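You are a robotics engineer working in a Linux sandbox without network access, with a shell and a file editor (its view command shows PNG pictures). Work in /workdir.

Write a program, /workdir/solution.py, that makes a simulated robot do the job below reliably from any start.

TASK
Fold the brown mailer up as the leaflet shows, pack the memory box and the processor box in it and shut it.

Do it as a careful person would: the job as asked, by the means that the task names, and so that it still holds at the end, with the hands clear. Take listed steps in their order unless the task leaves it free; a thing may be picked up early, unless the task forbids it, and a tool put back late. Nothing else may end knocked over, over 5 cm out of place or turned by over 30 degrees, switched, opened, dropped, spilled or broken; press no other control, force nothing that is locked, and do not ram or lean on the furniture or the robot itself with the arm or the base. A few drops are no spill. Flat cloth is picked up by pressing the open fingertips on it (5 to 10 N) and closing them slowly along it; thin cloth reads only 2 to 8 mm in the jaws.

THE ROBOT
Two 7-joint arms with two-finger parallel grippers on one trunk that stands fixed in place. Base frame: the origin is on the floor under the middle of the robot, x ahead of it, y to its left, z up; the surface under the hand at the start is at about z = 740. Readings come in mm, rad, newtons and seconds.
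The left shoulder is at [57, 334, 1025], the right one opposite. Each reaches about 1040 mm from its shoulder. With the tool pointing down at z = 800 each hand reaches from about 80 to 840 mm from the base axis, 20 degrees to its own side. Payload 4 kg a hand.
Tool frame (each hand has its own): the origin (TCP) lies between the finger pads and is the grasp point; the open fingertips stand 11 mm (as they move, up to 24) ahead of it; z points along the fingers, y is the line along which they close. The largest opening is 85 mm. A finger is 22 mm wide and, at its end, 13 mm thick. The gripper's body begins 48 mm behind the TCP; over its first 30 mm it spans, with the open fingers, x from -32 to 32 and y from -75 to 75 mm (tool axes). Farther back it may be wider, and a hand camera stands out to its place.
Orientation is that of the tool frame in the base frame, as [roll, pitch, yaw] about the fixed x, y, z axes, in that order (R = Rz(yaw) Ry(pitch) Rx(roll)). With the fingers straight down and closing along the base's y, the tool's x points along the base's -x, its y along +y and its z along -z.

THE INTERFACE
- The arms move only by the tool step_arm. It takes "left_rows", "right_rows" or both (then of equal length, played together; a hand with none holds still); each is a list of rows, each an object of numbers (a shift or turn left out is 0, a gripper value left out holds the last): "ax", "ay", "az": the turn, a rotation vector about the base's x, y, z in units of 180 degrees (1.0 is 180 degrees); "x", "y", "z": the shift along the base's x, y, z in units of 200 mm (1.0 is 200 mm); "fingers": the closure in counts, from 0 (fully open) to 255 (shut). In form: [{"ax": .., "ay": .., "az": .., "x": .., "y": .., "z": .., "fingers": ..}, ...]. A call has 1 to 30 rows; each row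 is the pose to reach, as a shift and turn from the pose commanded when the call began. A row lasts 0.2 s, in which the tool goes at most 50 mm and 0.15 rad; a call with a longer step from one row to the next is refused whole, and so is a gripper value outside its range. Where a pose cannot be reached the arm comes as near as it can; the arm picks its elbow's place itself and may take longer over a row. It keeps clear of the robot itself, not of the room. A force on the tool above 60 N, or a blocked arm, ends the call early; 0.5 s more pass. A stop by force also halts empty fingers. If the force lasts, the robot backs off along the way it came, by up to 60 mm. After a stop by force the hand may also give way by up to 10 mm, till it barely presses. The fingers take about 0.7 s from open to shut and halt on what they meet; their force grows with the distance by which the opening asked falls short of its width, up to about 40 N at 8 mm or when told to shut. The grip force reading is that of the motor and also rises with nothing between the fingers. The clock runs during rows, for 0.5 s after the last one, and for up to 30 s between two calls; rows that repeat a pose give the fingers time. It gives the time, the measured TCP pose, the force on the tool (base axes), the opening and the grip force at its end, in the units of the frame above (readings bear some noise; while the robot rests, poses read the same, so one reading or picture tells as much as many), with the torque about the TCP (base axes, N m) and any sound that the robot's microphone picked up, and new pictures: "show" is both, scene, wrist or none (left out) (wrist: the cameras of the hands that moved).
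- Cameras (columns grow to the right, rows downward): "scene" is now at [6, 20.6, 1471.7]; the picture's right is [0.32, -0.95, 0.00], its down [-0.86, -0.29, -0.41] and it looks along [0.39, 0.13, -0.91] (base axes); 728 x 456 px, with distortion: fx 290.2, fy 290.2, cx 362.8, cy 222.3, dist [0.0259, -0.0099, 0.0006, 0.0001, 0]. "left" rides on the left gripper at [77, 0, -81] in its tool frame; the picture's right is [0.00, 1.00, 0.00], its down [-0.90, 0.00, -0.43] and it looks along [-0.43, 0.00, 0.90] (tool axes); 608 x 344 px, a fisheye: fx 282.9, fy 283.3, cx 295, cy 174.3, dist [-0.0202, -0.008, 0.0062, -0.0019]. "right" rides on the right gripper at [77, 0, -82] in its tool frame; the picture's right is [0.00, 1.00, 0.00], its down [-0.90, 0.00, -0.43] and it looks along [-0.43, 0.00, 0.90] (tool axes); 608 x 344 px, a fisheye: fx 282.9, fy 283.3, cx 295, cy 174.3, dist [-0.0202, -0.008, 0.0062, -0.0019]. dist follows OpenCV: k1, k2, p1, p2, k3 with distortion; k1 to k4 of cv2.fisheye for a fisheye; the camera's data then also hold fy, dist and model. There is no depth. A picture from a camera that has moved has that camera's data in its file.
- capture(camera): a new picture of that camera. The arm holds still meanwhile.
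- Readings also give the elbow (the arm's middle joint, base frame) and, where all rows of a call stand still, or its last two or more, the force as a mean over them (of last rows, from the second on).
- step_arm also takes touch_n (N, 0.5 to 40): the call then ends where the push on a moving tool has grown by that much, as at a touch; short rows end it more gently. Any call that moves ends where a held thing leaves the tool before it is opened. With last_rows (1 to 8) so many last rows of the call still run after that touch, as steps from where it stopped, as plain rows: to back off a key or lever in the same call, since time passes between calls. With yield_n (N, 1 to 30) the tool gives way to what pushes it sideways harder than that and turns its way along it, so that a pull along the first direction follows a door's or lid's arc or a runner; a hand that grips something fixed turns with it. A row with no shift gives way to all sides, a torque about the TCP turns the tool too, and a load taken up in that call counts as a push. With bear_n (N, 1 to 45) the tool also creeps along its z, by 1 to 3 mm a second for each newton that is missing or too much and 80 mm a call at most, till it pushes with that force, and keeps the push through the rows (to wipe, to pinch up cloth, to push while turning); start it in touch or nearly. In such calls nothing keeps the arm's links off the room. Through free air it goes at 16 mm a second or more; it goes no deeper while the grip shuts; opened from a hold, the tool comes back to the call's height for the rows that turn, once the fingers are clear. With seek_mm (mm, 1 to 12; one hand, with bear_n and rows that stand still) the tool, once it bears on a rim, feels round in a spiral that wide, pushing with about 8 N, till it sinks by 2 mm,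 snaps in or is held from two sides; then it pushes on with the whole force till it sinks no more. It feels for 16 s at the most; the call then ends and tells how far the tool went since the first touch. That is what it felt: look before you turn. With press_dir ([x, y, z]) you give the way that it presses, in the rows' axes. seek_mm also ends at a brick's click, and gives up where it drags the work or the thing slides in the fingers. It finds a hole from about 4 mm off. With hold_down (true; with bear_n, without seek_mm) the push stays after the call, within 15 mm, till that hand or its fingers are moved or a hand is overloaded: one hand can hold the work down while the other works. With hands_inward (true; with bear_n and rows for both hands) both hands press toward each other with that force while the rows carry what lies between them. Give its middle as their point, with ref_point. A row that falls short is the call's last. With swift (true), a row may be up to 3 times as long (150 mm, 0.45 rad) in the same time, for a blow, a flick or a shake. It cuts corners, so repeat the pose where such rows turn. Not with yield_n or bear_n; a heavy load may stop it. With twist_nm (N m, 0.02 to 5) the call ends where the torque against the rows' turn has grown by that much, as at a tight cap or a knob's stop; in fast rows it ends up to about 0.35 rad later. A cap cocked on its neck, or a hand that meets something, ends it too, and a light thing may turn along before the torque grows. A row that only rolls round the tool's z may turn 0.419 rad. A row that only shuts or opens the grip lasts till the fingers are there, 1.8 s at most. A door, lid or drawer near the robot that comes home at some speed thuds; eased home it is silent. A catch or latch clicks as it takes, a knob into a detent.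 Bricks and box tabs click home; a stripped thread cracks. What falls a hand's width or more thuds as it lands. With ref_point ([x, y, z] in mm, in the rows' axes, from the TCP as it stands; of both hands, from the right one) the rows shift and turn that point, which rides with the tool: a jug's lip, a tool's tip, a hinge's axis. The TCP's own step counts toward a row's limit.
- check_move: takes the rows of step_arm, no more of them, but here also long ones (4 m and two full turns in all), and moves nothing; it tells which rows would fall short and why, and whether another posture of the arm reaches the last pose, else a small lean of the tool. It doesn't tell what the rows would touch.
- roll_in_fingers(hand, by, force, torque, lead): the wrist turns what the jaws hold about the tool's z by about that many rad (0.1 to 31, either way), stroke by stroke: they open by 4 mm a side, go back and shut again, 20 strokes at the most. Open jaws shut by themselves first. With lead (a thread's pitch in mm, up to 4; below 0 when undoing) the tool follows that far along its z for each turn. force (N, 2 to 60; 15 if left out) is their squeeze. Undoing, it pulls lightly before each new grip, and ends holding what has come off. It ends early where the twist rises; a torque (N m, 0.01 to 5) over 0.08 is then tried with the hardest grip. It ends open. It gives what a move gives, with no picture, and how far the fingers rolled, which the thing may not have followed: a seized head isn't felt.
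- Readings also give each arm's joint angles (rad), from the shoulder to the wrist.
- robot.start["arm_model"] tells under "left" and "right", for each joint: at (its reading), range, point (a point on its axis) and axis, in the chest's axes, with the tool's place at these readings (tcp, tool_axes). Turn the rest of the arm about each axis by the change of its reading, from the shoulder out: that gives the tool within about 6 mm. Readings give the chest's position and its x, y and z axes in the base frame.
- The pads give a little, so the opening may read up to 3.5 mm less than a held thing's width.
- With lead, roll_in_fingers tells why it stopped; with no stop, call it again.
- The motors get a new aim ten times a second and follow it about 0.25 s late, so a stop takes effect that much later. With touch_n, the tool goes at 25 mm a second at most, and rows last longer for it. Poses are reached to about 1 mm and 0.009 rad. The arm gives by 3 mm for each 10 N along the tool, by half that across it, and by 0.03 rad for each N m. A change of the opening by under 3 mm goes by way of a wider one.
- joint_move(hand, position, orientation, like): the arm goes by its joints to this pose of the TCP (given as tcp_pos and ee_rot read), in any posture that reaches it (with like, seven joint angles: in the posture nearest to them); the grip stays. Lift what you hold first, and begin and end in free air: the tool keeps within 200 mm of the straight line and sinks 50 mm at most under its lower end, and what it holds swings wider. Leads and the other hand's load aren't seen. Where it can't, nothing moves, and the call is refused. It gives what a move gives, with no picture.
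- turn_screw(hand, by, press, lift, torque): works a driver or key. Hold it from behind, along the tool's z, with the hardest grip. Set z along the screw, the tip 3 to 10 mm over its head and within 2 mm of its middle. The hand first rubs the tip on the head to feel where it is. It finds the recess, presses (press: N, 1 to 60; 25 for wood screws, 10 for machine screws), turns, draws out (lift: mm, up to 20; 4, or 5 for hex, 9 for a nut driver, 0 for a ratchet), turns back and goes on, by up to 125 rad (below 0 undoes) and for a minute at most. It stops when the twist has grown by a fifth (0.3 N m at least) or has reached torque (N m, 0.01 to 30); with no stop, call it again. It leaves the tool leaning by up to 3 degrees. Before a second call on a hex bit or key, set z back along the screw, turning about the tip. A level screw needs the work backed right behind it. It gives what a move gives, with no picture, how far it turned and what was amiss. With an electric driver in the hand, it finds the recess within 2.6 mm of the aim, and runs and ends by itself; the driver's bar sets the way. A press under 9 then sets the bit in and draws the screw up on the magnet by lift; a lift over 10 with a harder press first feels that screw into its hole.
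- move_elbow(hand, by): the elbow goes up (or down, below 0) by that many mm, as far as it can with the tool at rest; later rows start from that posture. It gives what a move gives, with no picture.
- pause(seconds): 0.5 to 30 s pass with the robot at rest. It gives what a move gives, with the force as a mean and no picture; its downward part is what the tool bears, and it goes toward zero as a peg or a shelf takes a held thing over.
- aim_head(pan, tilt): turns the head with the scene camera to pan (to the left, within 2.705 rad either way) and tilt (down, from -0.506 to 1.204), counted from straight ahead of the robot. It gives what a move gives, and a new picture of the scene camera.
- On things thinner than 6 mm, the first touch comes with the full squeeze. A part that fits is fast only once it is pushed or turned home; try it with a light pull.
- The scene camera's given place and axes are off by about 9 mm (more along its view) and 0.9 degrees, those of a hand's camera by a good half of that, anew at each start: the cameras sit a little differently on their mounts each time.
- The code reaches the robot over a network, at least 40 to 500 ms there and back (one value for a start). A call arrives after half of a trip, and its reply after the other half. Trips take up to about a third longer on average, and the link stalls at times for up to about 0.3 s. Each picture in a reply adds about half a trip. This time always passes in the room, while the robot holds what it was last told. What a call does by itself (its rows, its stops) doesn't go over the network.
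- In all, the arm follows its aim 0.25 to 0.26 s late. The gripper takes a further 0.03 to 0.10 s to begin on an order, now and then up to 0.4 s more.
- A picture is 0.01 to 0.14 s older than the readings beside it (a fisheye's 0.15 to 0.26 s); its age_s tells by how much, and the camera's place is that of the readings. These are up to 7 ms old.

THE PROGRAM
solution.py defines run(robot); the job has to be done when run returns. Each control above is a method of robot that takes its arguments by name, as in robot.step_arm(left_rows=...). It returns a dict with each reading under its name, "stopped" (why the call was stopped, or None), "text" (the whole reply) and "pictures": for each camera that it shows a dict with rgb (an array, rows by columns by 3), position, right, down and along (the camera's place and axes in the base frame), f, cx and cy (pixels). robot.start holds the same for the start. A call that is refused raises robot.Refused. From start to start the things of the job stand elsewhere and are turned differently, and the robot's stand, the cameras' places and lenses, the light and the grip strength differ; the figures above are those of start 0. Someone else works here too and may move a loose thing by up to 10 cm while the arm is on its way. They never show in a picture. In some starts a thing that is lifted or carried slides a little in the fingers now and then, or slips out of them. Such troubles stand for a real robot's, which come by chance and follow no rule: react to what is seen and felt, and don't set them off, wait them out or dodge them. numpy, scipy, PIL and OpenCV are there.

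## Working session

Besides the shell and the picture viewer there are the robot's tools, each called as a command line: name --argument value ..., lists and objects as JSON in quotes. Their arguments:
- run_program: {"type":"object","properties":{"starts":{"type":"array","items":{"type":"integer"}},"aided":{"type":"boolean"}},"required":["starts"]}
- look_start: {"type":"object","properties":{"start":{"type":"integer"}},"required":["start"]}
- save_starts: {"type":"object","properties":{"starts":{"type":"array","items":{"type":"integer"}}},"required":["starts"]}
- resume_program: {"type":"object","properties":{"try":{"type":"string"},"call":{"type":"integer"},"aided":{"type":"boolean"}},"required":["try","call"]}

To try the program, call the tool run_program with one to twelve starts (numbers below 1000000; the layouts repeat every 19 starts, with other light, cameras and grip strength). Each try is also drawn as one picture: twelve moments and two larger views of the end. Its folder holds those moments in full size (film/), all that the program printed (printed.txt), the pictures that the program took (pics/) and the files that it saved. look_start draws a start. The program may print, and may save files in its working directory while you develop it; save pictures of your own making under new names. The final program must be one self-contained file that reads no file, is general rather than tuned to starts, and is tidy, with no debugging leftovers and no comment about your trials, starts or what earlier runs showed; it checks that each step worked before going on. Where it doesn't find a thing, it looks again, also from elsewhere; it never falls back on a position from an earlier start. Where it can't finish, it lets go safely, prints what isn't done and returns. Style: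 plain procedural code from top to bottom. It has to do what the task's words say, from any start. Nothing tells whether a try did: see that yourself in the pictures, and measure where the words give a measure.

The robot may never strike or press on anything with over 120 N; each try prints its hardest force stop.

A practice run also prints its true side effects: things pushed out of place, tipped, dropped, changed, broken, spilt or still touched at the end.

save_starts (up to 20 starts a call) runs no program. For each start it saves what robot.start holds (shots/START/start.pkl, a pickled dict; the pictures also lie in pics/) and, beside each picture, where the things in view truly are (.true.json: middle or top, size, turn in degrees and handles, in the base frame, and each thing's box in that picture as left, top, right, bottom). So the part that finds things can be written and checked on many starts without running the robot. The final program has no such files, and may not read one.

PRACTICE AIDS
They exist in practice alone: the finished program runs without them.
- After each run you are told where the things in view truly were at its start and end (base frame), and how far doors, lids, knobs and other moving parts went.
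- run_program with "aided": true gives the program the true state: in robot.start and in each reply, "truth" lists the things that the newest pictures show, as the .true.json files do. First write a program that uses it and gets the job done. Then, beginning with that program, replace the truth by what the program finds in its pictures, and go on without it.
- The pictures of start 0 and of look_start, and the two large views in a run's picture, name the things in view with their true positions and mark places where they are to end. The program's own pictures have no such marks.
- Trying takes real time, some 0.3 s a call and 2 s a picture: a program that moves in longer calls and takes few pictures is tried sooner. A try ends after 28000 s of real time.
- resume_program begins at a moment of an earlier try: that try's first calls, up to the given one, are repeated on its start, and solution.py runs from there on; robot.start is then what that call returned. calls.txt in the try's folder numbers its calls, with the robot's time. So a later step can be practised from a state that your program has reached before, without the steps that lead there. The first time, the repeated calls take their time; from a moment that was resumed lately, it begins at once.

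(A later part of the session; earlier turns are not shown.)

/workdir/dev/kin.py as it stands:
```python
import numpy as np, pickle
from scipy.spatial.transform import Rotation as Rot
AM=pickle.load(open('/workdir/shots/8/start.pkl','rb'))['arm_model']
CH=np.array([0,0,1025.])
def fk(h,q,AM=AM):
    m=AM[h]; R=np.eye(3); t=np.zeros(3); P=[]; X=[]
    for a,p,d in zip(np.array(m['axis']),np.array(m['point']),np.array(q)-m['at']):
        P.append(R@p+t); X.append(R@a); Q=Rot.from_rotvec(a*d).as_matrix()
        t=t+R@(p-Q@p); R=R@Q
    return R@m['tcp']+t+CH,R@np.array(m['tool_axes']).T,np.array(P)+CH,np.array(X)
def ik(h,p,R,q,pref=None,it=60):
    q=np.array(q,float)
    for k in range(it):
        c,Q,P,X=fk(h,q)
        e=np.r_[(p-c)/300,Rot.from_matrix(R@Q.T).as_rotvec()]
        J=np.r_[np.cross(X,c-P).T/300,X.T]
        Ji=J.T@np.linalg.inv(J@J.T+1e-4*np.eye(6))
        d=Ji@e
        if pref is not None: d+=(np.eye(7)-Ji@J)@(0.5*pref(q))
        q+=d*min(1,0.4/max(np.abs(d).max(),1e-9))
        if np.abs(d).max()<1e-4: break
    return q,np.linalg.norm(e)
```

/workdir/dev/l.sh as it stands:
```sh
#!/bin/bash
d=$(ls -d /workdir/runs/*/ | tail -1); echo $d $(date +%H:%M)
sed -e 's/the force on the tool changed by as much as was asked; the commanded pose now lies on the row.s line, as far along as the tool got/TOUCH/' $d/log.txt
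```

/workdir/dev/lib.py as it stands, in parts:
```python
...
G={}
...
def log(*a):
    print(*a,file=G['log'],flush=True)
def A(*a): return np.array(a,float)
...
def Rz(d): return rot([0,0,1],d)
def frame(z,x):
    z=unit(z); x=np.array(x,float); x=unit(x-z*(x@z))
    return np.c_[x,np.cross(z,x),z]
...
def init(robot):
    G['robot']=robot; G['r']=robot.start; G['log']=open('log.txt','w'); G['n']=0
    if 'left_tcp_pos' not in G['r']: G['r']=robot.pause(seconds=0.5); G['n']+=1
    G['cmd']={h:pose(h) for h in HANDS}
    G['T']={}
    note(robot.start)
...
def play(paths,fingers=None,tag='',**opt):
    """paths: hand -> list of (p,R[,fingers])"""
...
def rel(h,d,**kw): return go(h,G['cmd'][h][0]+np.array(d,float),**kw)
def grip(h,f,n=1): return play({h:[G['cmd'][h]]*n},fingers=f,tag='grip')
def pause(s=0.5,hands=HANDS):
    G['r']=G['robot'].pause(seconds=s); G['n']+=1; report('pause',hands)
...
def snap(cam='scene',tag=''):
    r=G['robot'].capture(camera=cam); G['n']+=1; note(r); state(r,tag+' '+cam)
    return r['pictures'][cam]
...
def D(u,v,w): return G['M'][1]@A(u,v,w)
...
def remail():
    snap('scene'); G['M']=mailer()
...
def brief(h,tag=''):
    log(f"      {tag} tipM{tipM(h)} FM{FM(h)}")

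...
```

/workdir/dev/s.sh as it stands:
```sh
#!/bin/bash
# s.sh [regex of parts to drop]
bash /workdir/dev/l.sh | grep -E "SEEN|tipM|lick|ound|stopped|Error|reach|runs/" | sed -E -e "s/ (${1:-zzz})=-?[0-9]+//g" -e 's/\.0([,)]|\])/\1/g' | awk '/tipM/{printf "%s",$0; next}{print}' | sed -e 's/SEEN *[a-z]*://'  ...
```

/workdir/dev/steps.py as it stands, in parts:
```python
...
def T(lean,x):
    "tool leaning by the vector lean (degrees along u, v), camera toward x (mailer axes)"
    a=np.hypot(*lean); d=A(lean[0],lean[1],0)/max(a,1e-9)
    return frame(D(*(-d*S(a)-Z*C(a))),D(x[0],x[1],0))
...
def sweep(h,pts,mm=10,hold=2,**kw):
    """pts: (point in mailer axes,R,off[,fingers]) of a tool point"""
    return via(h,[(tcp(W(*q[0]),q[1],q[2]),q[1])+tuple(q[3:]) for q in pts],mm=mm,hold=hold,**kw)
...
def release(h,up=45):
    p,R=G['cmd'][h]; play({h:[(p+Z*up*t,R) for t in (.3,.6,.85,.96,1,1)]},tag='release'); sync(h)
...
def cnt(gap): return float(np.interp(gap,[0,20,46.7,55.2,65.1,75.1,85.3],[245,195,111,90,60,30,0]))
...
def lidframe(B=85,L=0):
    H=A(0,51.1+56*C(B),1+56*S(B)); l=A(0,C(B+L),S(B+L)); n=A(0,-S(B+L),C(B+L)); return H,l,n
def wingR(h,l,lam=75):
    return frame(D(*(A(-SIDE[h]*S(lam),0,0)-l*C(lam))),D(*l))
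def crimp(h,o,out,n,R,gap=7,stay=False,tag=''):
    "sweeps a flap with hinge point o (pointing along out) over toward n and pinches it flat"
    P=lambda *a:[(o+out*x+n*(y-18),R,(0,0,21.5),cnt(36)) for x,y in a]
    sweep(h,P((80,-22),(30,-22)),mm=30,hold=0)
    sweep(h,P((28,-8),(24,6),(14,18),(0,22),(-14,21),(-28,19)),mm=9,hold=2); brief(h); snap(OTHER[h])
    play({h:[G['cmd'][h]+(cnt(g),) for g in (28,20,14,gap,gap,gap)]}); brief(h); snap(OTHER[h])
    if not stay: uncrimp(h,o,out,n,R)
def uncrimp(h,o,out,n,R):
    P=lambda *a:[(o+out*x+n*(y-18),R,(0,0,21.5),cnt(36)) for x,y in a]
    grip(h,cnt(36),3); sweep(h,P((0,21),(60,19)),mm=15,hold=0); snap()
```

View /workdir/tmp/a.png

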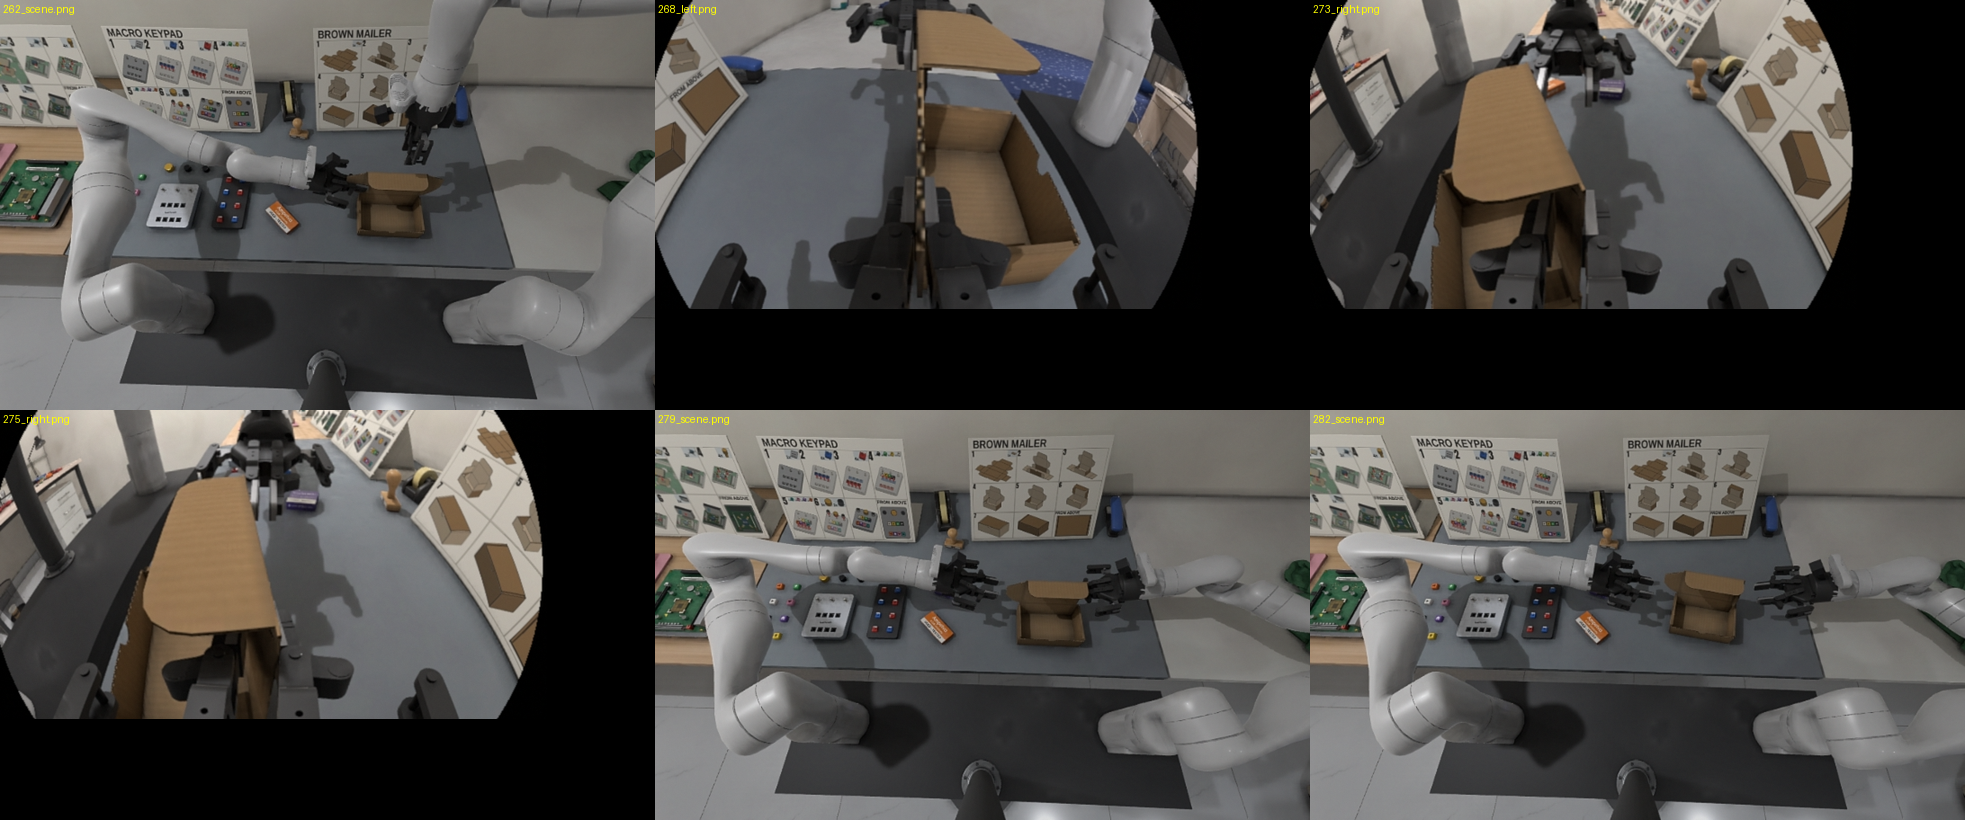

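```bash
cd /workdir && bash dev/l.sh | cut -c1-260 | sed -n 20,40p; python3 dev/m.py -c 2 -s 1.6 -crop 120,0,480,300 273 275
```

```text
       tipM[ 47.8  60.9 115.9] FM[ 0.1 -0.6 -0.8]
[17] SEEN  left: ([326.0, -165.0, 741.0], -91.0, 0) B=85 Lid=-0 Tk=92 Lfe=89 Lbe=89 Low=90 Lwt=96 Liw=84 Lwg=-0 Rbe=89 Rwt=96 Riw=84 Rwg=150
[18] 436.0  R p[ 387.2 -236.5  862.2] e[0.2 0.2 0.1] a[-0.2 -0.1 -0.1] F[-0.4 -0.1  0.1] g9.7 
       tipM[ 47.4  60.9 116. ] FM[ 0.1 -0.4  0.1]
[19] SEEN  left: ([327.0, -166.0, 741.0], -90.0, 0) B=85 Lid=-0 Tk=92 Lfe=89 Lbe=89 Low=90 Lwt=96 Liw=84 Lwg=-1 Rbe=89 Rwt=96 Riw=84 Rwg=172
[20] 437.4 grip L p[385.1 -77.5 832.4] e[-0.7  0.7 -0.3] a[-0.1 -0.1  0.3] F[ 0.4 -1.5 -0.8] g36.8 
[21] 438.8  L p[392.6   3.8 852.1] e[ 1.8 -0.7 -0.7] a[-0.1 -0.2  0. ] F[-0.6 -0.7  0.1] g36.8 
[22] 440.4  L p[432.5 -38.8 858.7] e[ 1.7 -0.3  0.1] a[-0.1 -0.1 -0.2] F[ 1.   0.  -0.3] g36.8 
[23] 443.8  L p[388.8 -86.2 861.4] e[-0.1  9.6 -0.8] a[-0.  -0.3 -1.4] F[-2.3 28.8  0.4] g38.5 
       tipM[-56.8  59.3 115.2] FM[-28.8  -2.8   0.4]
[24] SEEN  right: ([317.0, -199.0, 742.0], -74.0, 1) B=85 Lid=-0 Tk=92 Low=90 Lwt=96 Lwg=-5 Rfe=89 Rbe=89 Row=90 Rwt=96 Riw=84 Rwg=172
[25] 446.0  L p[392.5 -89.  861.6] e[ 3.6  6.8 -0.6] a[-0.   0.1 -0.2] F[ 0.9 21.   1.4] g9.6 
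       tipM[-54.   63.5 115.4] FM[-21.    0.5   1.4]
[26] SEEN  right: ([314.0, -200.0, 748.0], -82.0, 8) F=85 B=85 Lid=5 Tk=92 Low=90 Lwt=96 Lwg=5 Rfe=89 Row=90 Rwt=96 Riw=84 Rwg=172
[27] 447.6 grip L p[394.1 -89.8 861.3] e[ 5.2  6.  -0.9] a[-0.1 -0.1 -0.1] F[ 5.2 17.9 -0.5] g36.3 
[28] 449.6  L p[392.4  -8.  862.2] e[ 1.9 -0.2  0. ] a[-0.1 -0.1  0.2] F[0.6 0.3 0.3] g37.0 
[29] SEEN  scene: ([328.0, -178.0, 742.0], -91.0, 1) F=85 B=85 Lid=0 Tk=92 Low=90 Lwt=96 Lwg=5 Rfe=89 Row=90 Rwt=96 Riw=84 Rwg=171
[30] 451.4 grip R p[ 387.3 -237.1  862.3] e[ 0.1 -0.5  0.1] a[-0.2 -0.1  0. ] F[-0.2  0.2  0.3] g37.0 
[31] 453.4  R p[ 384.4 -323.2  862.9] e[-0.5  1.1  0.7] a[-0.1 -0.2  0.1] F[-0.8  0.9  0. ] g37.0 
[32] SEEN  scene: ([351.0, -176.0, 741.0], -100.0, 0) F=85 B=85 Lid=0 Tk=92 Low=90 Lwt=96 Lwg=5 Rfe=89 Row=90 Rwt=96 Riw=84 Rwg=103
[33] SEEN  left: ([351.0, -176.0, 741.0], -100.0, 0) B=85 Lid=0 Tk=92 Low=90 Lwt=96 Lwg=5 Rfe=89 Rbe=89 Row=90 Rwt=96 Riw=84 Rwg=103
['273_right.png', '275_right.png'] (1152, 480)
```

View /workdir/tmp/a.png

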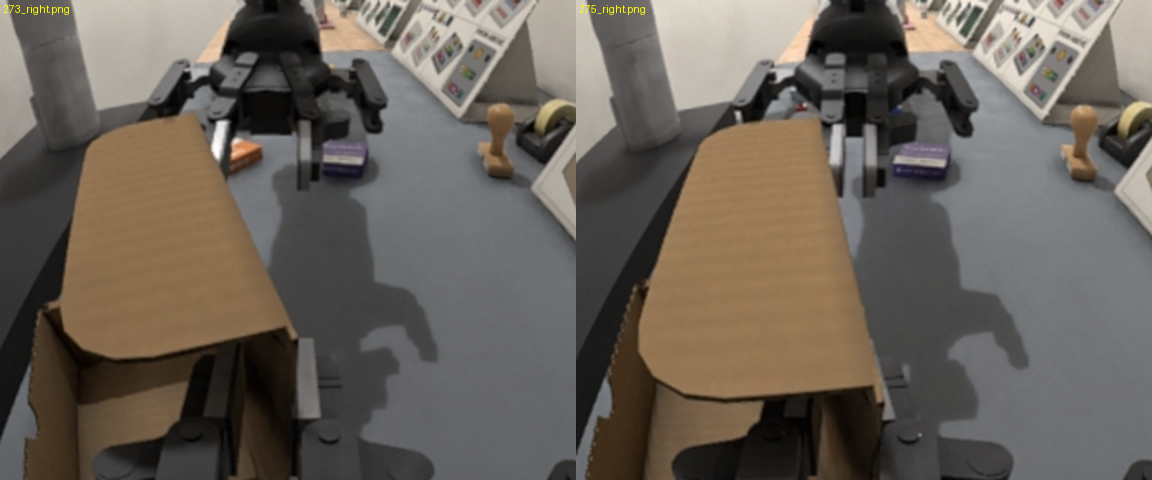

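```bash
cd /workdir && cat > solution.py <<'EOF'
import sys; sys.path.insert(0,'/workdir/dev')
from steps import *
def run(robot):
    init(robot); remail()
    H,l,n=lidframe(); U=A(1,0,0)
    RL,RR=wingR('left',l),wingR('right',l)
    o=H+l*30-U*77.5
    sweep('left',[(o-U*90+l*20-n*0,RL,CEN,cnt(40)),(o-U*55+l*15,RL,CEN),(o+U*14,RL,CEN)],mm=25); grip('left',255)
    w=H+l*60+U*77.5
    sweep('right',[(A(170,80,200),RR,CEN)],mm=40,hold=0)
    crimp('right',w,U,n,RR,gap=10)
    RF=frame(D(*-l),D(1,0,0)); f=H+l*99.6+U*10
    sweep('right',[(A(150,90,230),RF,CEN),(f+l*85-n*40,RF,CEN)],mm=40,hold=0)
    crimp('right',f,l,n,RF,stay=True)
    sweep('right',[(f-l*28+n*1,RF,CEN)]); grip('right',255)
    grip('left',cnt(36)); sweep('left',[(o-U*70+l*20,RL,CEN)],mm=25,hold=0)
    wl=H+l*60-U*77.5
    crimp('left',wl,-U,n,RL,gap=10)
    snap('left'); log('CLOSE')
    pts=[]
    for L in (8,16,24,32,40,45):
        H,l,n=lidframe(L=L); pts.append((H+l*71.6+U*10+n,frame(D(*-l),D(1,0,0)),CEN))
    sweep('right',pts); brief('right'); snap('left')
    RP=T((-50,0),(-1,0)); c=H+l*80-U*45
    sweep('left',[(c-U*80-n*30,RP,CEN,255),(c-n*30,RP,CEN),(c-n*14,RP,CEN)],mm=25); brief('left'); snap()
    RF=pts[-1][1]
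    grip('right',cnt(30)); sweep('right',[(H+l*150+U*10+n*5,RF,CEN)],mm=15,hold=0); snap('left')
    sweep('right',[(H+l*170+U*150+n*5,RF,CEN)],mm=40,hold=0); snap()
    for L in (55,65,75,85,92):
        H,l,n=lidframe(L=L); sweep('left',[(H+l*(80-(L-45)*0.1)-U*45-n*11,RP,CEN)],mm=5); brief('left'); snap()
    rel('left',[0,0,-12],mm=2,touch_n=8); brief('left'); snap(); snap('left')
    rel('left',[0,0,80],mm=8); snap(); pause(5); snap(); snap('left')
EOF
```

```text
(no output)
```

resume_program --try "060_start10" --call 201 --aided true

```text
start 10: the program crashed; ended at 460 s after 33 calls; force stops 0; side effects: mailer lid is still touched; mailer flap is still touched; picture: runs/062_start10/film.png
truly, at the start (base frame, mm): brown mailer middle [455.0, -89.0, 741.0], turned 176.0 degrees; memory box middle [321.0, 141.0, 748.0], turned -135.0 degrees; brown mailer inside top [454.0, -93.0, 742.0], turned 176.0 degrees; processor box middle [457.0, 129.0, 748.0], turned -18.0 degrees; key switch middle [439.0, 274.0, 756.0], turned -90.0 degrees; key switch middle [439.0, 316.0, 756.0], turned -90.0 degrees; small knob middle [483.0, 402.0, 748.0], turned -90.0 degrees; key switch middle [395.0, 274.0, 756.0], turned -90.0 degrees; key switch middle [395.0, 316.0, 756.0], turned -90.0 degrees; rubber stamp middle [635.0, 115.0, 779.0], turned -100.0 degrees; leaflet middle [737.0, 460.0, 873.0], turned -90.0 degrees; switch holder middle [373.0, 295.0, 747.0], turned -90.0 degrees; small knob middle [483.0, 460.0, 748.0], turned -90.0 degrees; brown mailer lid middle [444.0, -245.0, 741.0], turned to -0.0 degrees (shut 90.0, open 0.0); key switch middle [351.0, 274.0, 756.0], turned -90.0 degrees; key switch middle [351.0, 316.0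, 756.0], turned -90.0 degrees
truly, at the end (base frame, mm): brown mailer middle [331.0, -163.0, 742.0], turned -91.0 degrees; memory box middle [321.0, 141.0, 748.0], turned -135.0 degrees; brown mailer inside top [335.0, -163.0, 743.0], turned -91.0 degrees; processor box middle [457.0, 129.0, 748.0], turned -18.0 degrees; brown mailer tuck flap middle [346.0, -163.0, 863.0], turned to 172.0 degrees (shut 90.0, open 0.0); brown mailer lid middle [360.0, -164.0, 842.0], turned to 28.3 degrees (shut 90.0, open 0.0); brown mailer right lid wing middle [340.0, -240.0, 834.0], turned to 92.4 degrees (shut 90.0, open 0.0); brown mailer left lid wing middle [344.0, -79.0, 835.0], turned to 70.2 degrees (shut 90.0, open 0.0); brown mailer right wall top middle [329.0, -247.0, 797.0], turned to 95.5 degrees (shut 90.0, open 0.0); brown mailer left wall top middle [332.0, -80.0, 797.0], turned to 96.5 degrees (shut 90.0, open 0.0); brown mailer left back ear middle [362.0, -80.0, 769.0], turned to 89.4 degrees (shut 90.0, open 0.0); brown mailer back wall middle [382.0, -164.0, 770.0], turned to 88.0 degrees (shut 90.0, open 0.0); brown mailer left outer wall middle [332.0, -77.0, 770.0], turned to 89.5 degrees (shut 90.0, open 0.0); brown mailer front wall middle [277.0, -162.0, 769.0], turned to 85.2 degrees (shut 90.0, open 0.0); brown mailer left inner wall middle [332.0, -82.0, 770.0], turned to 83.8 degrees (shut 90.0, open 0.0); brown mailer right inner wall middle [329.0, -244.0, 770.0], turned to 83.8 degrees (shut 90.0, open 0.0)
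truly, parts that move: brown mailer lid turns from 90 (shut) to 0 (open) degrees: -0 at the start, -0.4 to 28.4 on the way, 28.3 at the end; brown mailer left wall top turns from 90 (shut) to 0 (open) degrees: 96.9 at the start, 95.5 to 96.9 on the way, 96.5 at the end; brown mailer right wall top turns from 90 (shut) to 0 (open) degrees: 96.9 at the start, 95.5 to 96.9 on the way, 95.5 at the end; brown mailer right lid wing turns from 90 (shut) to 0 (open) degrees: -1 at the start, -1 to 171.7 on the way, 92.4 at the end; brown mailer left lid wing turns from 90 (shut) to 0 (open) degrees: 0.9 at the start, -1.3 to 123.1 on the way, 70.2 at the end; brown mailer left outer wall turns from 90 (shut) to 0 (open) degrees: 89.5 at the start, 89.5 to 89.5 on the way, 89.5 at the end; brown mailer left inner wall turns from 90 (shut) to 0 (open) degrees: 83.5 at the start, 83.5 to 83.8 on the way, 83.8 at the end; brown mailer left front ear turns from 90 (shut) to 0 (open) degrees: 89.4 at the start, 89.4 to 89.4 on the way, 89.4 at the end
Traceback (most recent call last):
  File "solution.py", line 23, in run
    sweep('right',pts); brief('right'); snap('left')
    ~~~~~^^^^^^^^^^^^^
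  File "/workdir/dev/steps.py", line 16, in sweep
    return via(h,[(tcp(W(*q[0]),q[1],q[2]),q[1])+tuple(q[3:]) for q in pts],mm=mm,hold=hold,**kw)
  File "/workdir/dev/lib.py", line 111, in via
    return play({h:path+[path[-1]]*hold},**kw)
  File "/workdir/dev/lib.py", line 98, in play
    if not G.get('lax'): raise RuntimeError('reach: '+extra(r))
                         ^^^^^^^^^^^^^^^^^^^^^^^^^^^^^^^^^^^^^^
RuntimeError: reach: right hand out of reach, approached as far as the arm can: row 9 (row 9: joint 4, 7 at its end (1 is at the shoulder); short by 8.0 mm and 0.07 rad)
```

```bash
cd /workdir && bash dev/s.sh 'Lfe|Lbe|Rfe|Rbe|Low|Lwt|Liw|Row|Rwt|Riw'; ls $(ls -d runs/*/ | tail -1)pics | grep png | tr '\n' ' '
```

```text
/workdir/runs/062_start10/ 13:15
[1] ([327, -165, 741], -91, 0) Lwg=1 Rwg=-1
 tipM[ 46. 59.8 114.2] FM[ 0.2 -0.3 0.9][7] ([325, -164, 741], -91, 0) B=85 Lid=-0 Tk=-4 Lwg=-0 Rwg=152
 tipM[ 45.8 60.2 114.2] FM[ 0.1 -1. -0.6][9] ([325, -165, 742], -90, 0) B=85 Lid=0 Tk=-4 Lwg=-0 Rwg=172
[12] ([325, -165, 741], -91, 0) B=85 Lid=-0 Tk=-4 Lwg=-0 Rwg=92
 tipM[ 10.6 61.6 125.4] FM[-0.1 -1.4 1.2][17] ([323, -165, 744], -91, 3) B=85 Lid=2 Tk=149 Lwg=-0 Rwg=92
 tipM[ 10.5 62.1 125. ] FM[-0.2 -2.3 -0.7][19] ([328, -166, 741], -89, 0) B=85 Lid=-0 Tk=172 Lwg=-1 Rwg=92
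 tipM[-51. 55.3 114.5] FM[-15.3 -7.9 0.4][26] ([332, -173, 746], -92, 4) F=85 B=85 Lid=6 Tk=172 Lwg=123 Rwg=92
 tipM[-53.3 57.3 116.4] FM[-22.8 -6.8 4.5][28] ([334, -176, 741], -91, 0) F=85 B=85 Lid=0 Tk=172 Lwg=123 Rwg=92
[31] ([332, -164, 742], -91, 1) B=85 Lid=2 Tk=172 Lwg=71 Rwg=92
[32] ([332, -164, 742], -91, 1) B=85 Lid=2 Tk=172 Lwg=71 Rwg=92
[33] 460.3 R p[ 338.1 -174. 882.4] e[17.4 0.9 13.1] a[ 0.2 13.5 0. ] F[0.2 0.4 2.2] g5.8 right hand out of reach, approached as far as the arm can: row 9 (row 9: joint 4, 7 at its end (1 is at the shoulder); short by 8.0 mm and 0.07 rad)
251_scene.png 257_left.png 259_left.png 262_scene.png 267_left.png 269_left.png 277_right.png 279_right.png 282_scene.png 283_left.png 
```

```bash
cd /workdir && python3 dev/m.py -c 3 -s 1 267 277 279 282 283; tail -1 runs/062_start10/joints.txt
```

```text
['267_left.png', '277_right.png', '279_right.png', '282_scene.png', '283_left.png'] (2184, 912)
33 390.9 -7.8 861.3 2.815 -1.3 -1.274 -0.688 1.71 -1.328 2.145 1.093 0.178 0.663 375.1 602.6 971.8 338.1 -174.0 882.4 -2.679 0.0 -1.588 1.635 0.215 0.939 2.529 0.784 0.195 -3.074 60.8 -235.7 1434.8
```

View /workdir/tmp/a.png

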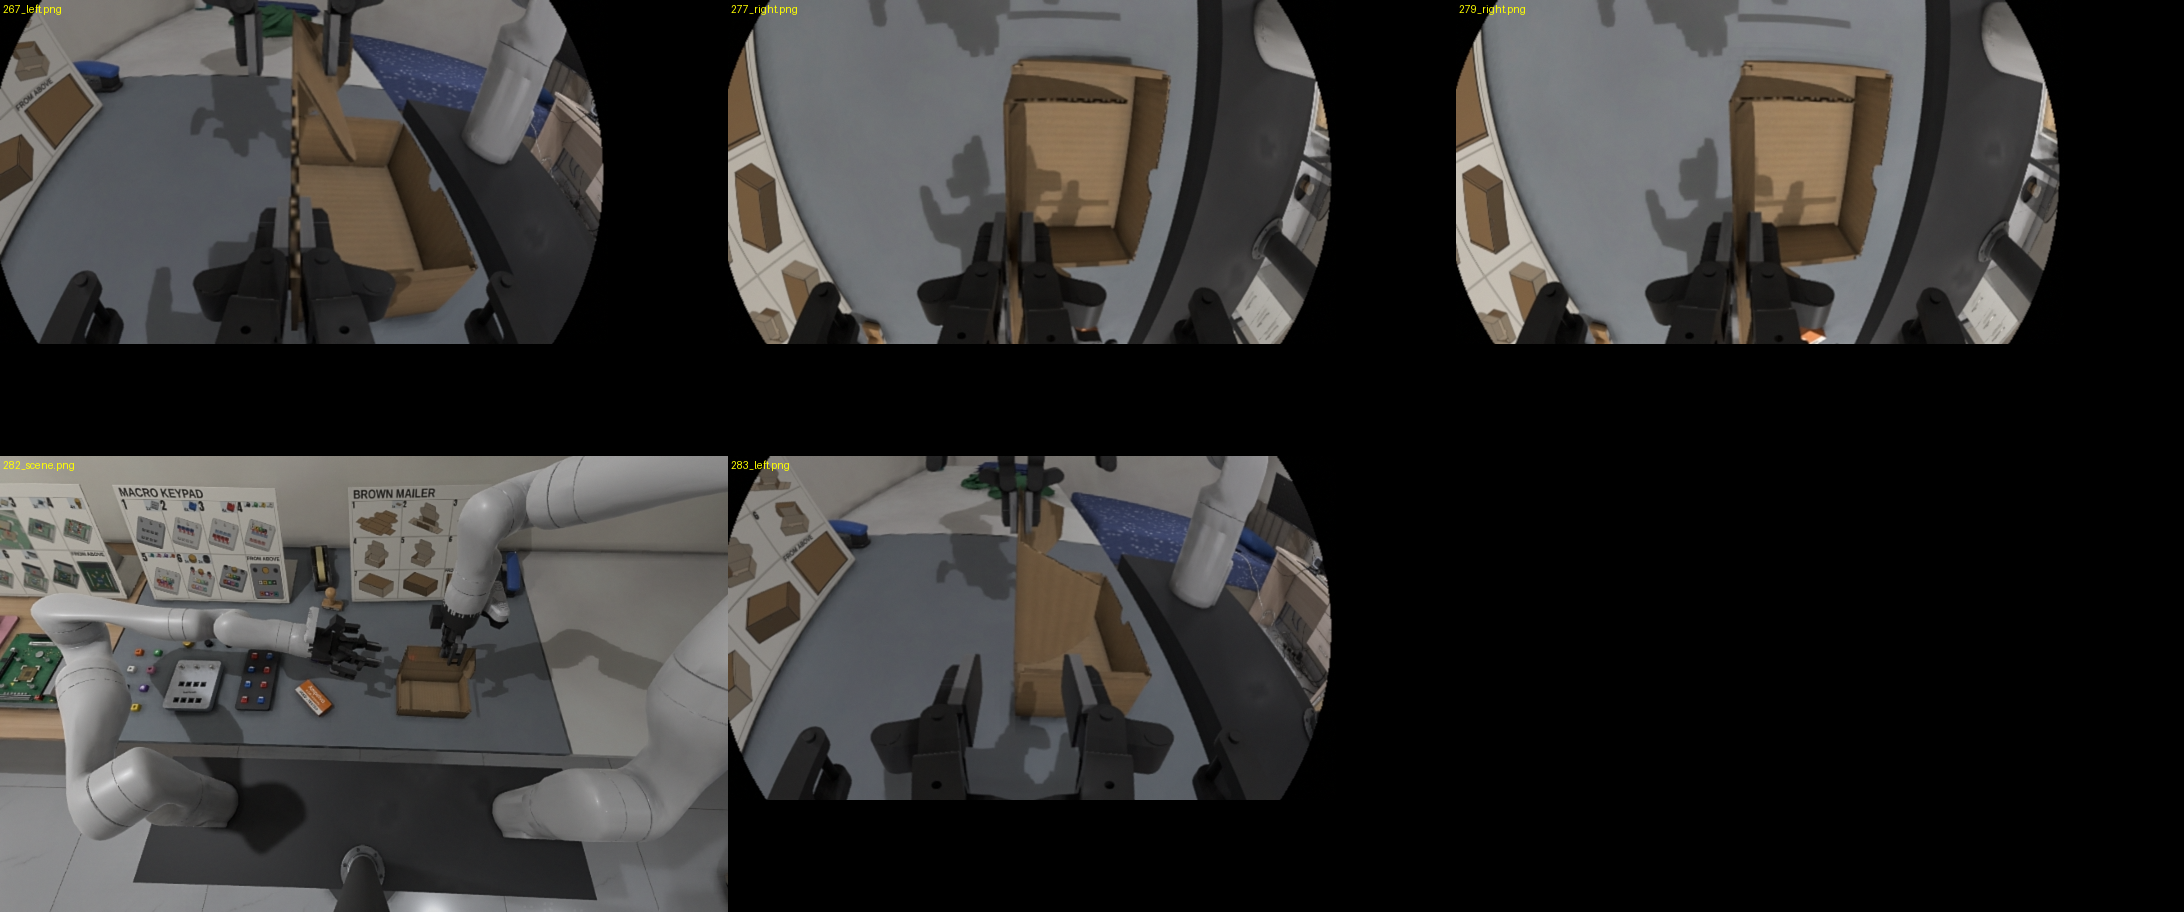

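```bash
cd /workdir && cat > solution.py <<'EOF'
import sys; sys.path.insert(0,'/workdir/dev')
from steps import *
def run(robot):
    init(robot); remail()
    H,l,n=lidframe(); U=A(1,0,0)
    RL,RR=wingR('left',l),wingR('right',l)
    o=H+l*30-U*77.5
    sweep('left',[(o-U*90+l*20-n*0,RL,CEN,cnt(40)),(o-U*55+l*15,RL,CEN),(o+U*14,RL,CEN)],mm=25); grip('left',255)
    RF=frame(D(*-l),D(-1,0,0)); f=H+l*99.6+U*10
    sweep('right',[(A(150,20,200),RF,CEN),(f+l*85-n*10,RF,CEN)],mm=40,hold=0)
    crimp('right',f,l,n,RF,stay=True); pause(5); uncrimp('right',f,l,n,RF)
    w=H+l*60+U*77.5
    sweep('right',[(A(170,80,200),RR,CEN)],mm=40,hold=0)
    crimp('right',w,U,n,RR,gap=12,stay=True)
    sweep('right',[(w-U*28+n*2,RR,CEN)]); grip('right',255)
    grip('left',cnt(36)); sweep('left',[(o-U*70+l*20,RL,CEN)],mm=25,hold=0)
    wl=H+l*60-U*77.5
    crimp('left',wl,-U,n,RL,gap=7)
    snap('left'); log('CLOSE')
    pts=[]
    for L in (8,16,24,32,40):
        H,l,n=lidframe(L=L); pts.append((H+l*60+U*49.5+n*2,wingR('right',l),CEN))
    sweep('right',pts); brief('right'); snap('left')
    RP=T((-50,0),(1,0)); c=H+l*80-U*25
    sweep('left',[(c-U*80-n*40,RP,CEN,255),(c-n*40,RP,CEN),(c-n*14,RP,CEN)],mm=25); brief('left'); snap()
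    RR=pts[-1][1]
    uncrimp('right',H+l*60+U*77.5,U,n,RR); snap('right')
    for L in (50,60,70,80,90):
        H,l,n=lidframe(L=L); sweep('left',[(H+l*(80-(L-40)*0.1)-U*25-n*11,RP,CEN)],mm=5); brief('left'); snap('right')
    rel('left',[0,0,-16],mm=2,touch_n=8); brief('left'); snap(); snap('left')
    rel('left',[0,0,80],mm=8); snap(); pause(5); snap(); snap('right')
EOF
```

```text
(no output)
```

resume_program --try "060_start10" --call 201 --aided true

```text
start 10: the program ran to its end; ended at 492 s after 58 calls; force stops 0; side effects: none; picture: runs/063_start10/film.png
truly, at the start (base frame, mm): brown mailer middle [455.0, -89.0, 741.0], turned 176.0 degrees; memory box middle [321.0, 141.0, 748.0], turned -135.0 degrees; brown mailer inside top [454.0, -93.0, 742.0], turned 176.0 degrees; processor box middle [457.0, 129.0, 748.0], turned -18.0 degrees; key switch middle [439.0, 274.0, 756.0], turned -90.0 degrees; key switch middle [439.0, 316.0, 756.0], turned -90.0 degrees; small knob middle [483.0, 402.0, 748.0], turned -90.0 degrees; key switch middle [395.0, 274.0, 756.0], turned -90.0 degrees; key switch middle [395.0, 316.0, 756.0], turned -90.0 degrees; rubber stamp middle [635.0, 115.0, 779.0], turned -100.0 degrees; leaflet middle [737.0, 460.0, 873.0], turned -90.0 degrees; switch holder middle [373.0, 295.0, 747.0], turned -90.0 degrees; small knob middle [483.0, 460.0, 748.0], turned -90.0 degrees; brown mailer lid middle [444.0, -245.0, 741.0], turned to -0.0 degrees (shut 90.0, open 0.0); key switch middle [351.0, 274.0, 756.0], turned -90.0 degrees; key switch middle [351.0, 316.0, 756.0], turned -90.0 degrees
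truly, at the end (base frame, mm): brown mailer middle [250.0, -174.0, 741.0], turned -65.0 degrees; memory box middle [321.0, 141.0, 748.0], turned -135.0 degrees; brown mailer inside top [254.0, -172.0, 742.0], turned -65.0 degrees; processor box middle [457.0, 129.0, 748.0], turned -18.0 degrees; brown mailer lid middle [283.0, -159.0, 844.0], turned to 22.8 degrees (shut 90.0, open 0.0); brown mailer tuck flap middle [249.0, -175.0, 877.0], turned to 102.2 degrees (shut 90.0, open 0.0); brown mailer left lid wing middle [233.0, -97.0, 838.0], turned to 92.5 degrees (shut 90.0, open 0.0); brown mailer right lid wing middle [296.0, -233.0, 838.0], turned to 103.2 degrees (shut 90.0, open 0.0); brown mailer right wall top middle [285.0, -250.0, 797.0], turned to 95.5 degrees (shut 90.0, open 0.0); brown mailer right outer wall middle [286.0, -252.0, 769.0], turned to 89.5 degrees (shut 90.0, open 0.0); brown mailer right inner wall middle [283.0, -248.0, 769.0], turned to 83.8 degrees (shut 90.0, open 0.0); brown mailer back wall middle [298.0, -152.0, 769.0], turned to 87.2 degrees (shut 90.0, open 0.0); brown mailer right front ear middle [256.0, -263.0, 769.0], turned to 89.4 degrees (shut 90.0, open 0.0); brown mailer left wall top middle [215.0, -98.0, 797.0], turned to 95.4 degrees (shut 90.0, open 0.0); brown mailer left back ear middle [243.0, -85.0, 768.0], turned to 89.4 degrees (shut 90.0, open 0.0); brown mailer left inner wall middle [216.0, -100.0, 769.0], turned to 83.9 degrees (shut 90.0, open 0.0)
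truly, parts that move: brown mailer lid turns from 90 (shut) to 0 (open) degrees: -0 at the start, -1 to 43 on the way, 22.8 at the end; brown mailer left wall top turns from 90 (shut) to 0 (open) degrees: 96.9 at the start, 95.4 to 96.9 on the way, 95.4 at the end; brown mailer right wall top turns from 90 (shut) to 0 (open) degrees: 96.9 at the start, 95.5 to 96.9 on the way, 95.5 at the end; brown mailer right lid wing turns from 90 (shut) to 0 (open) degrees: -1 at the start, -1 to 172 on the way, 103.2 at the end; brown mailer left lid wing turns from 90 (shut) to 0 (open) degrees: 0.9 at the start, -1.3 to 172 on the way, 92.5 at the end; brown mailer left outer wall turns from 90 (shut) to 0 (open) degrees: 89.5 at the start, 89.5 to 89.5 on the way, 89.5 at the end; brown mailer left inner wall turns from 90 (shut) to 0 (open) degrees: 83.5 at the start, 83.5 to 83.9 on the way, 83.9 at the end; brown mailer left front ear turns from 90 (shut) to 0 (open) degrees: 89.4 at the start, 89.4 to 89.4 on the way, 89.4 at the end
```

```bash
cd /workdir && bash dev/s.sh 'Lfe|Lbe|Rfe|Rbe|Low|Lwt|Liw|Row|Rwt|Riw'; ls $(ls -d runs/*/ | tail -1)pics | grep png | tr '\n' ' '
```

```text
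/workdir/runs/063_start10/ 13:20
[1] ([327, -165, 741], -91, 0) Lwg=1 Rwg=-1
 tipM[ 9.2 60.4 123.3] FM[ 0.1 -0.8 1.8][7] ([324, -165, 743], -91, 2) B=85 Lid=2 Tk=150 Lwg=-0 Rwg=-1
 tipM[ 9.2 60.7 123. ] FM[-0.1 -3. 0.2][9] ([327, -166, 741], -90, 0) B=85 Lid=-0 Tk=172 Lwg=-1 Rwg=-1
[13] ([325, -165, 741], -91, 0) F=85 B=85 Lid=-0 Tk=103 Lwg=-0 Rwg=-1
 tipM[ 46.7 61.3 114.5] FM[ 0.6 -1.3 -0.2][17] ([326, -165, 741], -90, 0) B=85 Lid=-0 Tk=103 Lwg=-0 Rwg=152
 tipM[ 46.7 60.9 114.6] FM[-0.8 -0.2 0.5][19] ([326, -166, 741], -90, 0) B=85 Lid=-0 Tk=103 Lwg=-1 Rwg=169
 tipM[-45.8 61.8 115.8] FM[ 0.5 -0.8 0.3][26] ([327, -164, 741], -92, 0) B=85 Lid=-1 Tk=103 Lwg=151 Rwg=172
 tipM[-45.7 62.2 116.1] FM[-0.1 -0.1 0.1][28] ([327, -163, 741], -92, 0) B=85 Lid=-1 Tk=103 Lwg=172 Rwg=172
[31] ([328, -163, 741], -93, 0) B=85 Lid=-1 Tk=103 Lwg=93 Rwg=172
[32] ([328, -163, 741], -93, 0) B=85 Lid=-1 Tk=103 Lwg=93 Rwg=172
 tipM[ 47.9 18.8 105.3] FM[-0.4 -1.4 3.3][34] ([328, -163, 741], -92, 0) F=85 B=86 Lid=38 Tk=102 Lwg=93 Rwg=172
 tipM[-25. 21.3 130.7] FM[0.4 2.9 2.2][36] ([328, -163, 741], -92, 0) B=86 Lid=39 Tk=102 Lwg=93 Rwg=172
[39] ([317, -164, 741], -87, 0) B=86 Lid=30 Tk=102 Lwg=93 Rwg=103
[40] ([317, -164, 741], -87, 0) B=86 Lid=30 Tk=102 Lwg=93 Rwg=103
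 tipM[-25. 6.9 119.1] FM[0.1 0.8 1.5][42] ([316, -164, 741], -87, 0) B=87 Lid=43 Tk=102 Lwg=93 Rwg=103
 tipM[-24.9 -2. 110.6] FM[ 0.3 1.1 -0.1][44] ([272, -167, 741], -76, 0) B=87 Lid=23 Tk=102 Lwg=93 Rwg=103
 tipM[-25.1 -8.9 98.8] FM[-0.8 0.5 -0.2][46] ([267, -168, 741], -74, 0) B=87 Lid=24 Tk=102 Lwg=93 Rwg=103
 tipM[-24.8 -14.7 87.9] FM[ 0.1 -0.2 1. ][48] ([260, -170, 741], -70, 0) B=87 Lid=23 Tk=102 Lwg=93 Rwg=103
 tipM[-26.9 -18.9 74.1] FM[ 0.5 -1.3 -0.2][50] ([254, -172, 741], -67, 0) B=87 Lid=23 Tk=102 Lwg=92 Rwg=103
 tipM[-24.8 -16.3 58.8] FM[ 0.2 0.7 -0.7][52] ([250, -174, 741], -65, 0) B=87 Lid=23 Tk=102 Lwg=92 Rwg=103
[53] ([250, -174, 741], -65, 0) B=87 Lid=23 Tk=102 Lwg=92 Rwg=103
[55] ([250, -174, 741], -65, 0) B=87 Lid=23 Tk=102 Lwg=92 Rwg=103
[57] ([250, -174, 741], -65, 0) B=87 Lid=23 Tk=102 Lwg=92 Rwg=103
[58] ([250, -174, 741], -65, 0) B=87 Lid=23 Tk=102 Lwg=92 Rwg=103
251_scene.png 257_left.png 259_left.png 264_scene.png 268_left.png 270_left.png 277_right.png 280_right.png 283_scene.png 284_left.png 286_left.png 288_scene.png 291_scene.png 292_right.png 294_right.png 296_right.png 298_right.png 300_right.png 302_right.png 304_scene.png 305_left.png 307_scene.png 309_scene.png 310_right.png 
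```

```bash
cd /workdir && cat > solution.py <<'EOF'
import sys; sys.path.insert(0,'/workdir/dev')
from steps import *
def run(robot):
    init(robot); remail()
    U=A(1,0,0)
    pts=[]
    for L in (8,16,24,32,40,48,56,62):
        H,l,n=lidframe(L=L); pts.append((H+l*60+U*49.5+n*2,wingR('right',l),CEN))
    G['M']=(A(327,-165,740),Rz(-91))
    sweep('right',pts); brief('right'); snap('left')
    RP=T((-40,0),(1,0)); c=H+l*82-U*5
    sweep('left',[(c-U*110-n*50,RP,CEN,255),(c-n*40,RP,CEN),(c-n*13,RP,CEN)],mm=25); brief('left'); snap()
    RR=pts[-1][1]
    grip('right',cnt(16),2); sweep('right',[(H+l*60+U*90+n*4,RR,CEN),(H+l*70+U*140+n*4,RR,CEN)],mm=15); snap('right')
    for L in (70,78,86,92):
        H,l,n=lidframe(L=L); sweep('left',[(H+l*(82-(L-62)*0.1)-U*5-n*11,RP,CEN)],mm=5); brief('left'); snap('right')
    rel('left',[0,0,-16],mm=2,touch_n=8); brief('left'); snap(); snap('left')
    rel('left',[0,0,80],mm=8); snap(); pause(5); snap(); snap('right')
EOF
```

```text
(no output)
```

resume_program --try "063_start10" --call 233 --aided true

```text
start 10: the program ran to its end; ended at 489 s after 24 calls; force stops 0; side effects: mailer lid is still touched; mailer right dust is still touched; picture: runs/064_start10/film.png
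truly, at the start (base frame, mm): brown mailer middle [455.0, -89.0, 741.0], turned 176.0 degrees; memory box middle [321.0, 141.0, 748.0], turned -135.0 degrees; brown mailer inside top [454.0, -93.0, 742.0], turned 176.0 degrees; processor box middle [457.0, 129.0, 748.0], turned -18.0 degrees; key switch middle [439.0, 274.0, 756.0], turned -90.0 degrees; key switch middle [439.0, 316.0, 756.0], turned -90.0 degrees; small knob middle [483.0, 402.0, 748.0], turned -90.0 degrees; key switch middle [395.0, 274.0, 756.0], turned -90.0 degrees; key switch middle [395.0, 316.0, 756.0], turned -90.0 degrees; rubber stamp middle [635.0, 115.0, 779.0], turned -100.0 degrees; leaflet middle [737.0, 460.0, 873.0], turned -90.0 degrees; switch holder middle [373.0, 295.0, 747.0], turned -90.0 degrees; small knob middle [483.0, 460.0, 748.0], turned -90.0 degrees; brown mailer lid middle [444.0, -245.0, 741.0], turned to -0.0 degrees (shut 90.0, open 0.0); key switch middle [351.0, 274.0, 756.0], turned -90.0 degrees; key switch middle [351.0, 316.0, 756.0], turned -90.0 degrees
truly, at the end (base frame, mm): brown mailer middle [301.0, -246.0, 741.0], turned -92.0 degrees; memory box middle [321.0, 141.0, 748.0], turned -135.0 degrees; brown mailer inside top [305.0, -246.0, 742.0], turned -92.0 degrees; processor box middle [457.0, 129.0, 748.0], turned -18.0 degrees; brown mailer right lid wing middle [313.0, -305.0, 830.0], turned to 154.5 degrees (shut 90.0, open 0.0); brown mailer right wall top middle [298.0, -330.0, 797.0], turned to 95.5 degrees (shut 90.0, open 0.0); brown mailer right inner wall middle [299.0, -327.0, 770.0], turned to 83.8 degrees (shut 90.0, open 0.0); brown mailer right outer wall middle [299.0, -332.0, 769.0], turned to 89.5 degrees (shut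 90.0, open 0.0); brown mailer left lid wing middle [308.0, -170.0, 822.0], turned to 92.2 degrees (shut 90.0, open 0.0); brown mailer right front ear middle [268.0, -329.0, 769.0], turned to 89.4 degrees (shut 90.0, open 0.0); brown mailer lid middle [322.0, -247.0, 835.0], turned to 44.7 degrees (shut 90.0, open 0.0); brown mailer tuck flap middle [274.0, -245.0, 852.0], turned to 101.9 degrees (shut 90.0, open 0.0); brown mailer left wall top middle [303.0, -162.0, 797.0], turned to 95.4 degrees (shut 90.0, open 0.0); brown mailer back wall middle [354.0, -248.0, 770.0], turned to 86.6 degrees (shut 90.0, open 0.0); brown mailer front wall middle [248.0, -245.0, 769.0], turned to 85.2 degrees (shut 90.0, open 0.0); brown mailer left outer wall middle [304.0, -160.0, 769.0], turned to 89.5 degrees (shut 90.0, open 0.0)
truly, parts that move: brown mailer lid turns from 90 (shut) to 0 (open) degrees: -0 at the start, -0.6 to 60.4 on the way, 44.7 at the end; brown mailer left wall top turns from 90 (shut) to 0 (open) degrees: 96.9 at the start, 95.4 to 96.9 on the way, 95.4 at the end; brown mailer right wall top turns from 90 (shut) to 0 (open) degrees: 96.9 at the start, 95.5 to 96.9 on the way, 95.5 at the end; brown mailer right lid wing turns from 90 (shut) to 0 (open) degrees: -1 at the start, -1 to 172 on the way, 154.5 at the end; brown mailer left lid wing turns from 90 (shut) to 0 (open) degrees: 0.9 at the start, -1.3 to 171.6 on the way, 92.2 at the end; brown mailer left outer wall turns from 90 (shut) to 0 (open) degrees: 89.5 at the start, 89.5 to 89.6 on the way, 89.5 at the end; brown mailer left inner wall turns from 90 (shut) to 0 (open) degrees: 83.5 at the start, 83.5 to 83.8 on the way, 83.8 at the end; brown mailer left front ear turns from 90 (shut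) to 0 (open) degrees: 89.4 at the start, 89.4 to 89.4 on the way, 89.4 at the end
```

```bash
cd /workdir && bash dev/s.sh 'Lfe|Lbe|Rfe|Rbe|Low|Lwt|Liw|Row|Rwt|Riw'; ls $(ls -d runs/*/ | tail -1)pics | grep png | tr '\n' ' '
```

```text
/workdir/runs/064_start10/ 13:26
[1] ([328, -163, 741], -92, 0) B=85 Lid=-1 Tk=103 Lwg=92 Rwg=172
 tipM[48.3 3.1 88.2] FM[-2. 0.5 4.1][3] ([329, -163, 742], -93, 0) F=85 B=86 Lid=60 Tk=102 Lwg=92 Rwg=172
 tipM[ -2.8 -4.9 113. ] FM[-0.4 0.2 0.1][5] ([329, -164, 741], -93, 0) F=85 B=86 Lid=60 Tk=102 Lwg=92 Rwg=172
[8] ([304, -240, 747], -93, 4) Lid=46 Tk=102 Lwg=92 Rwg=149
 tipM[ -4.7 -13. 100.5] FM[0.6 0.7 0.2][10] ([301, -247, 742], -91, 1) Lid=45 Tk=102 Lwg=92 Rwg=154
 tipM[ -5.5 -18.6 90.4] FM[-0.2 0.4 -0.5][12] ([301, -247, 742], -90, 1) Lid=45 Lwg=92 Rwg=154
 tipM[ -6.1 -21. 79.5] FM[-0.2 0.5 -0.4][14] ([301, -247, 742], -90, 1) Lid=45 Lwg=92 Rwg=154
 tipM[ -5. -21.7 72.3] FM[ 0.6 1. -0.4][16] ([301, -247, 742], -90, 1) Lid=45 Lwg=92 Rwg=154
 tipM[ -5.4 -21.8 56.2] FM[0.2 0.5 2.6][18] ([300, -247, 741], -91, 0) Lid=45 Lwg=92 Rwg=155
[19] ([300, -247, 741], -91, 0) Lid=45 Tk=102 Lwg=92 Rwg=155
[21] ([301, -246, 741], -92, 0) F=85 B=87 Lid=45 Tk=102 Lwg=92 Rwg=154
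[23] ([301, -246, 741], -92, 0) F=85 B=87 Lid=45 Tk=102 Lwg=92 Rwg=154
[24] ([301, -246, 741], -92, 0) F=85 B=87 Lid=45 Tk=102 Lwg=92 Rwg=154
285_left.png 286_scene.png 288_left.png 290_scene.png 293_right.png 295_right.png 297_right.png 299_right.png 301_right.png 303_scene.png 304_left.png 306_scene.png 308_scene.png 309_right.png 
```

```bash
cd /workdir && cat > solution.py <<'EOF'
import sys; sys.path.insert(0,'/workdir/dev')
from steps import *
def run(robot):
    init(robot); remail()
    U=A(1,0,0); H,l,n=lidframe()
    G['M']=(A(327,-165,740),Rz(-91))
    RL,RR=wingR('left',l),wingR('right',l)
    w=H+l*60+U*77.5; wl=H+l*60-U*77.5
    sweep('left',[(wl+U*28+n*2,RL,CEN)]); grip('left',255)
    uncrimp('right',w,U,n,RR)
    R=T((80,0),(-1,0))
    sweep('right',[((150,-36,100),R,NX,255),((80,-36,75),R,NX),((80,-36,61),R,NX)],mm=25)
    play({'right':[G['cmd']['right']]*5},bear_n=12,hold_down=True,press_dir=[0,0,-1],tag='hold'); brief('right'); snap('right')
    uncrimp('left',wl,-U,n,RL)
    RP=T((-40,0),(1,0)); pt=lambda L:(lambda H,l,n:(H+l*82-U*5-n*11,RP,CEN))(*lidframe(L=L))
    c=H+l*82-U*5
    sweep('left',[(c-U*140-n*50,RL,CEN,255),(c-U*50-n*50+l*20,RP,CEN),(c-n*30,RP,CEN)],mm=25); brief('left'); snap()
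    sweep('left',[pt(L) for L in (0,10,20,30,40,50,60)],mm=10); brief('left'); snap('right')
    release('right',25); rel('right',D(80,0,10)); snap()
    for L in (70,78,86,92):
        sweep('left',[pt(L)],mm=5); brief('left'); snap('right')
    rel('left',[0,0,-16],mm=2,touch_n=8); brief('left'); snap(); snap('left')
    rel('left',[0,0,80],mm=8); snap(); pause(5); snap(); snap('right')
EOF
```

```text
(no output)
```

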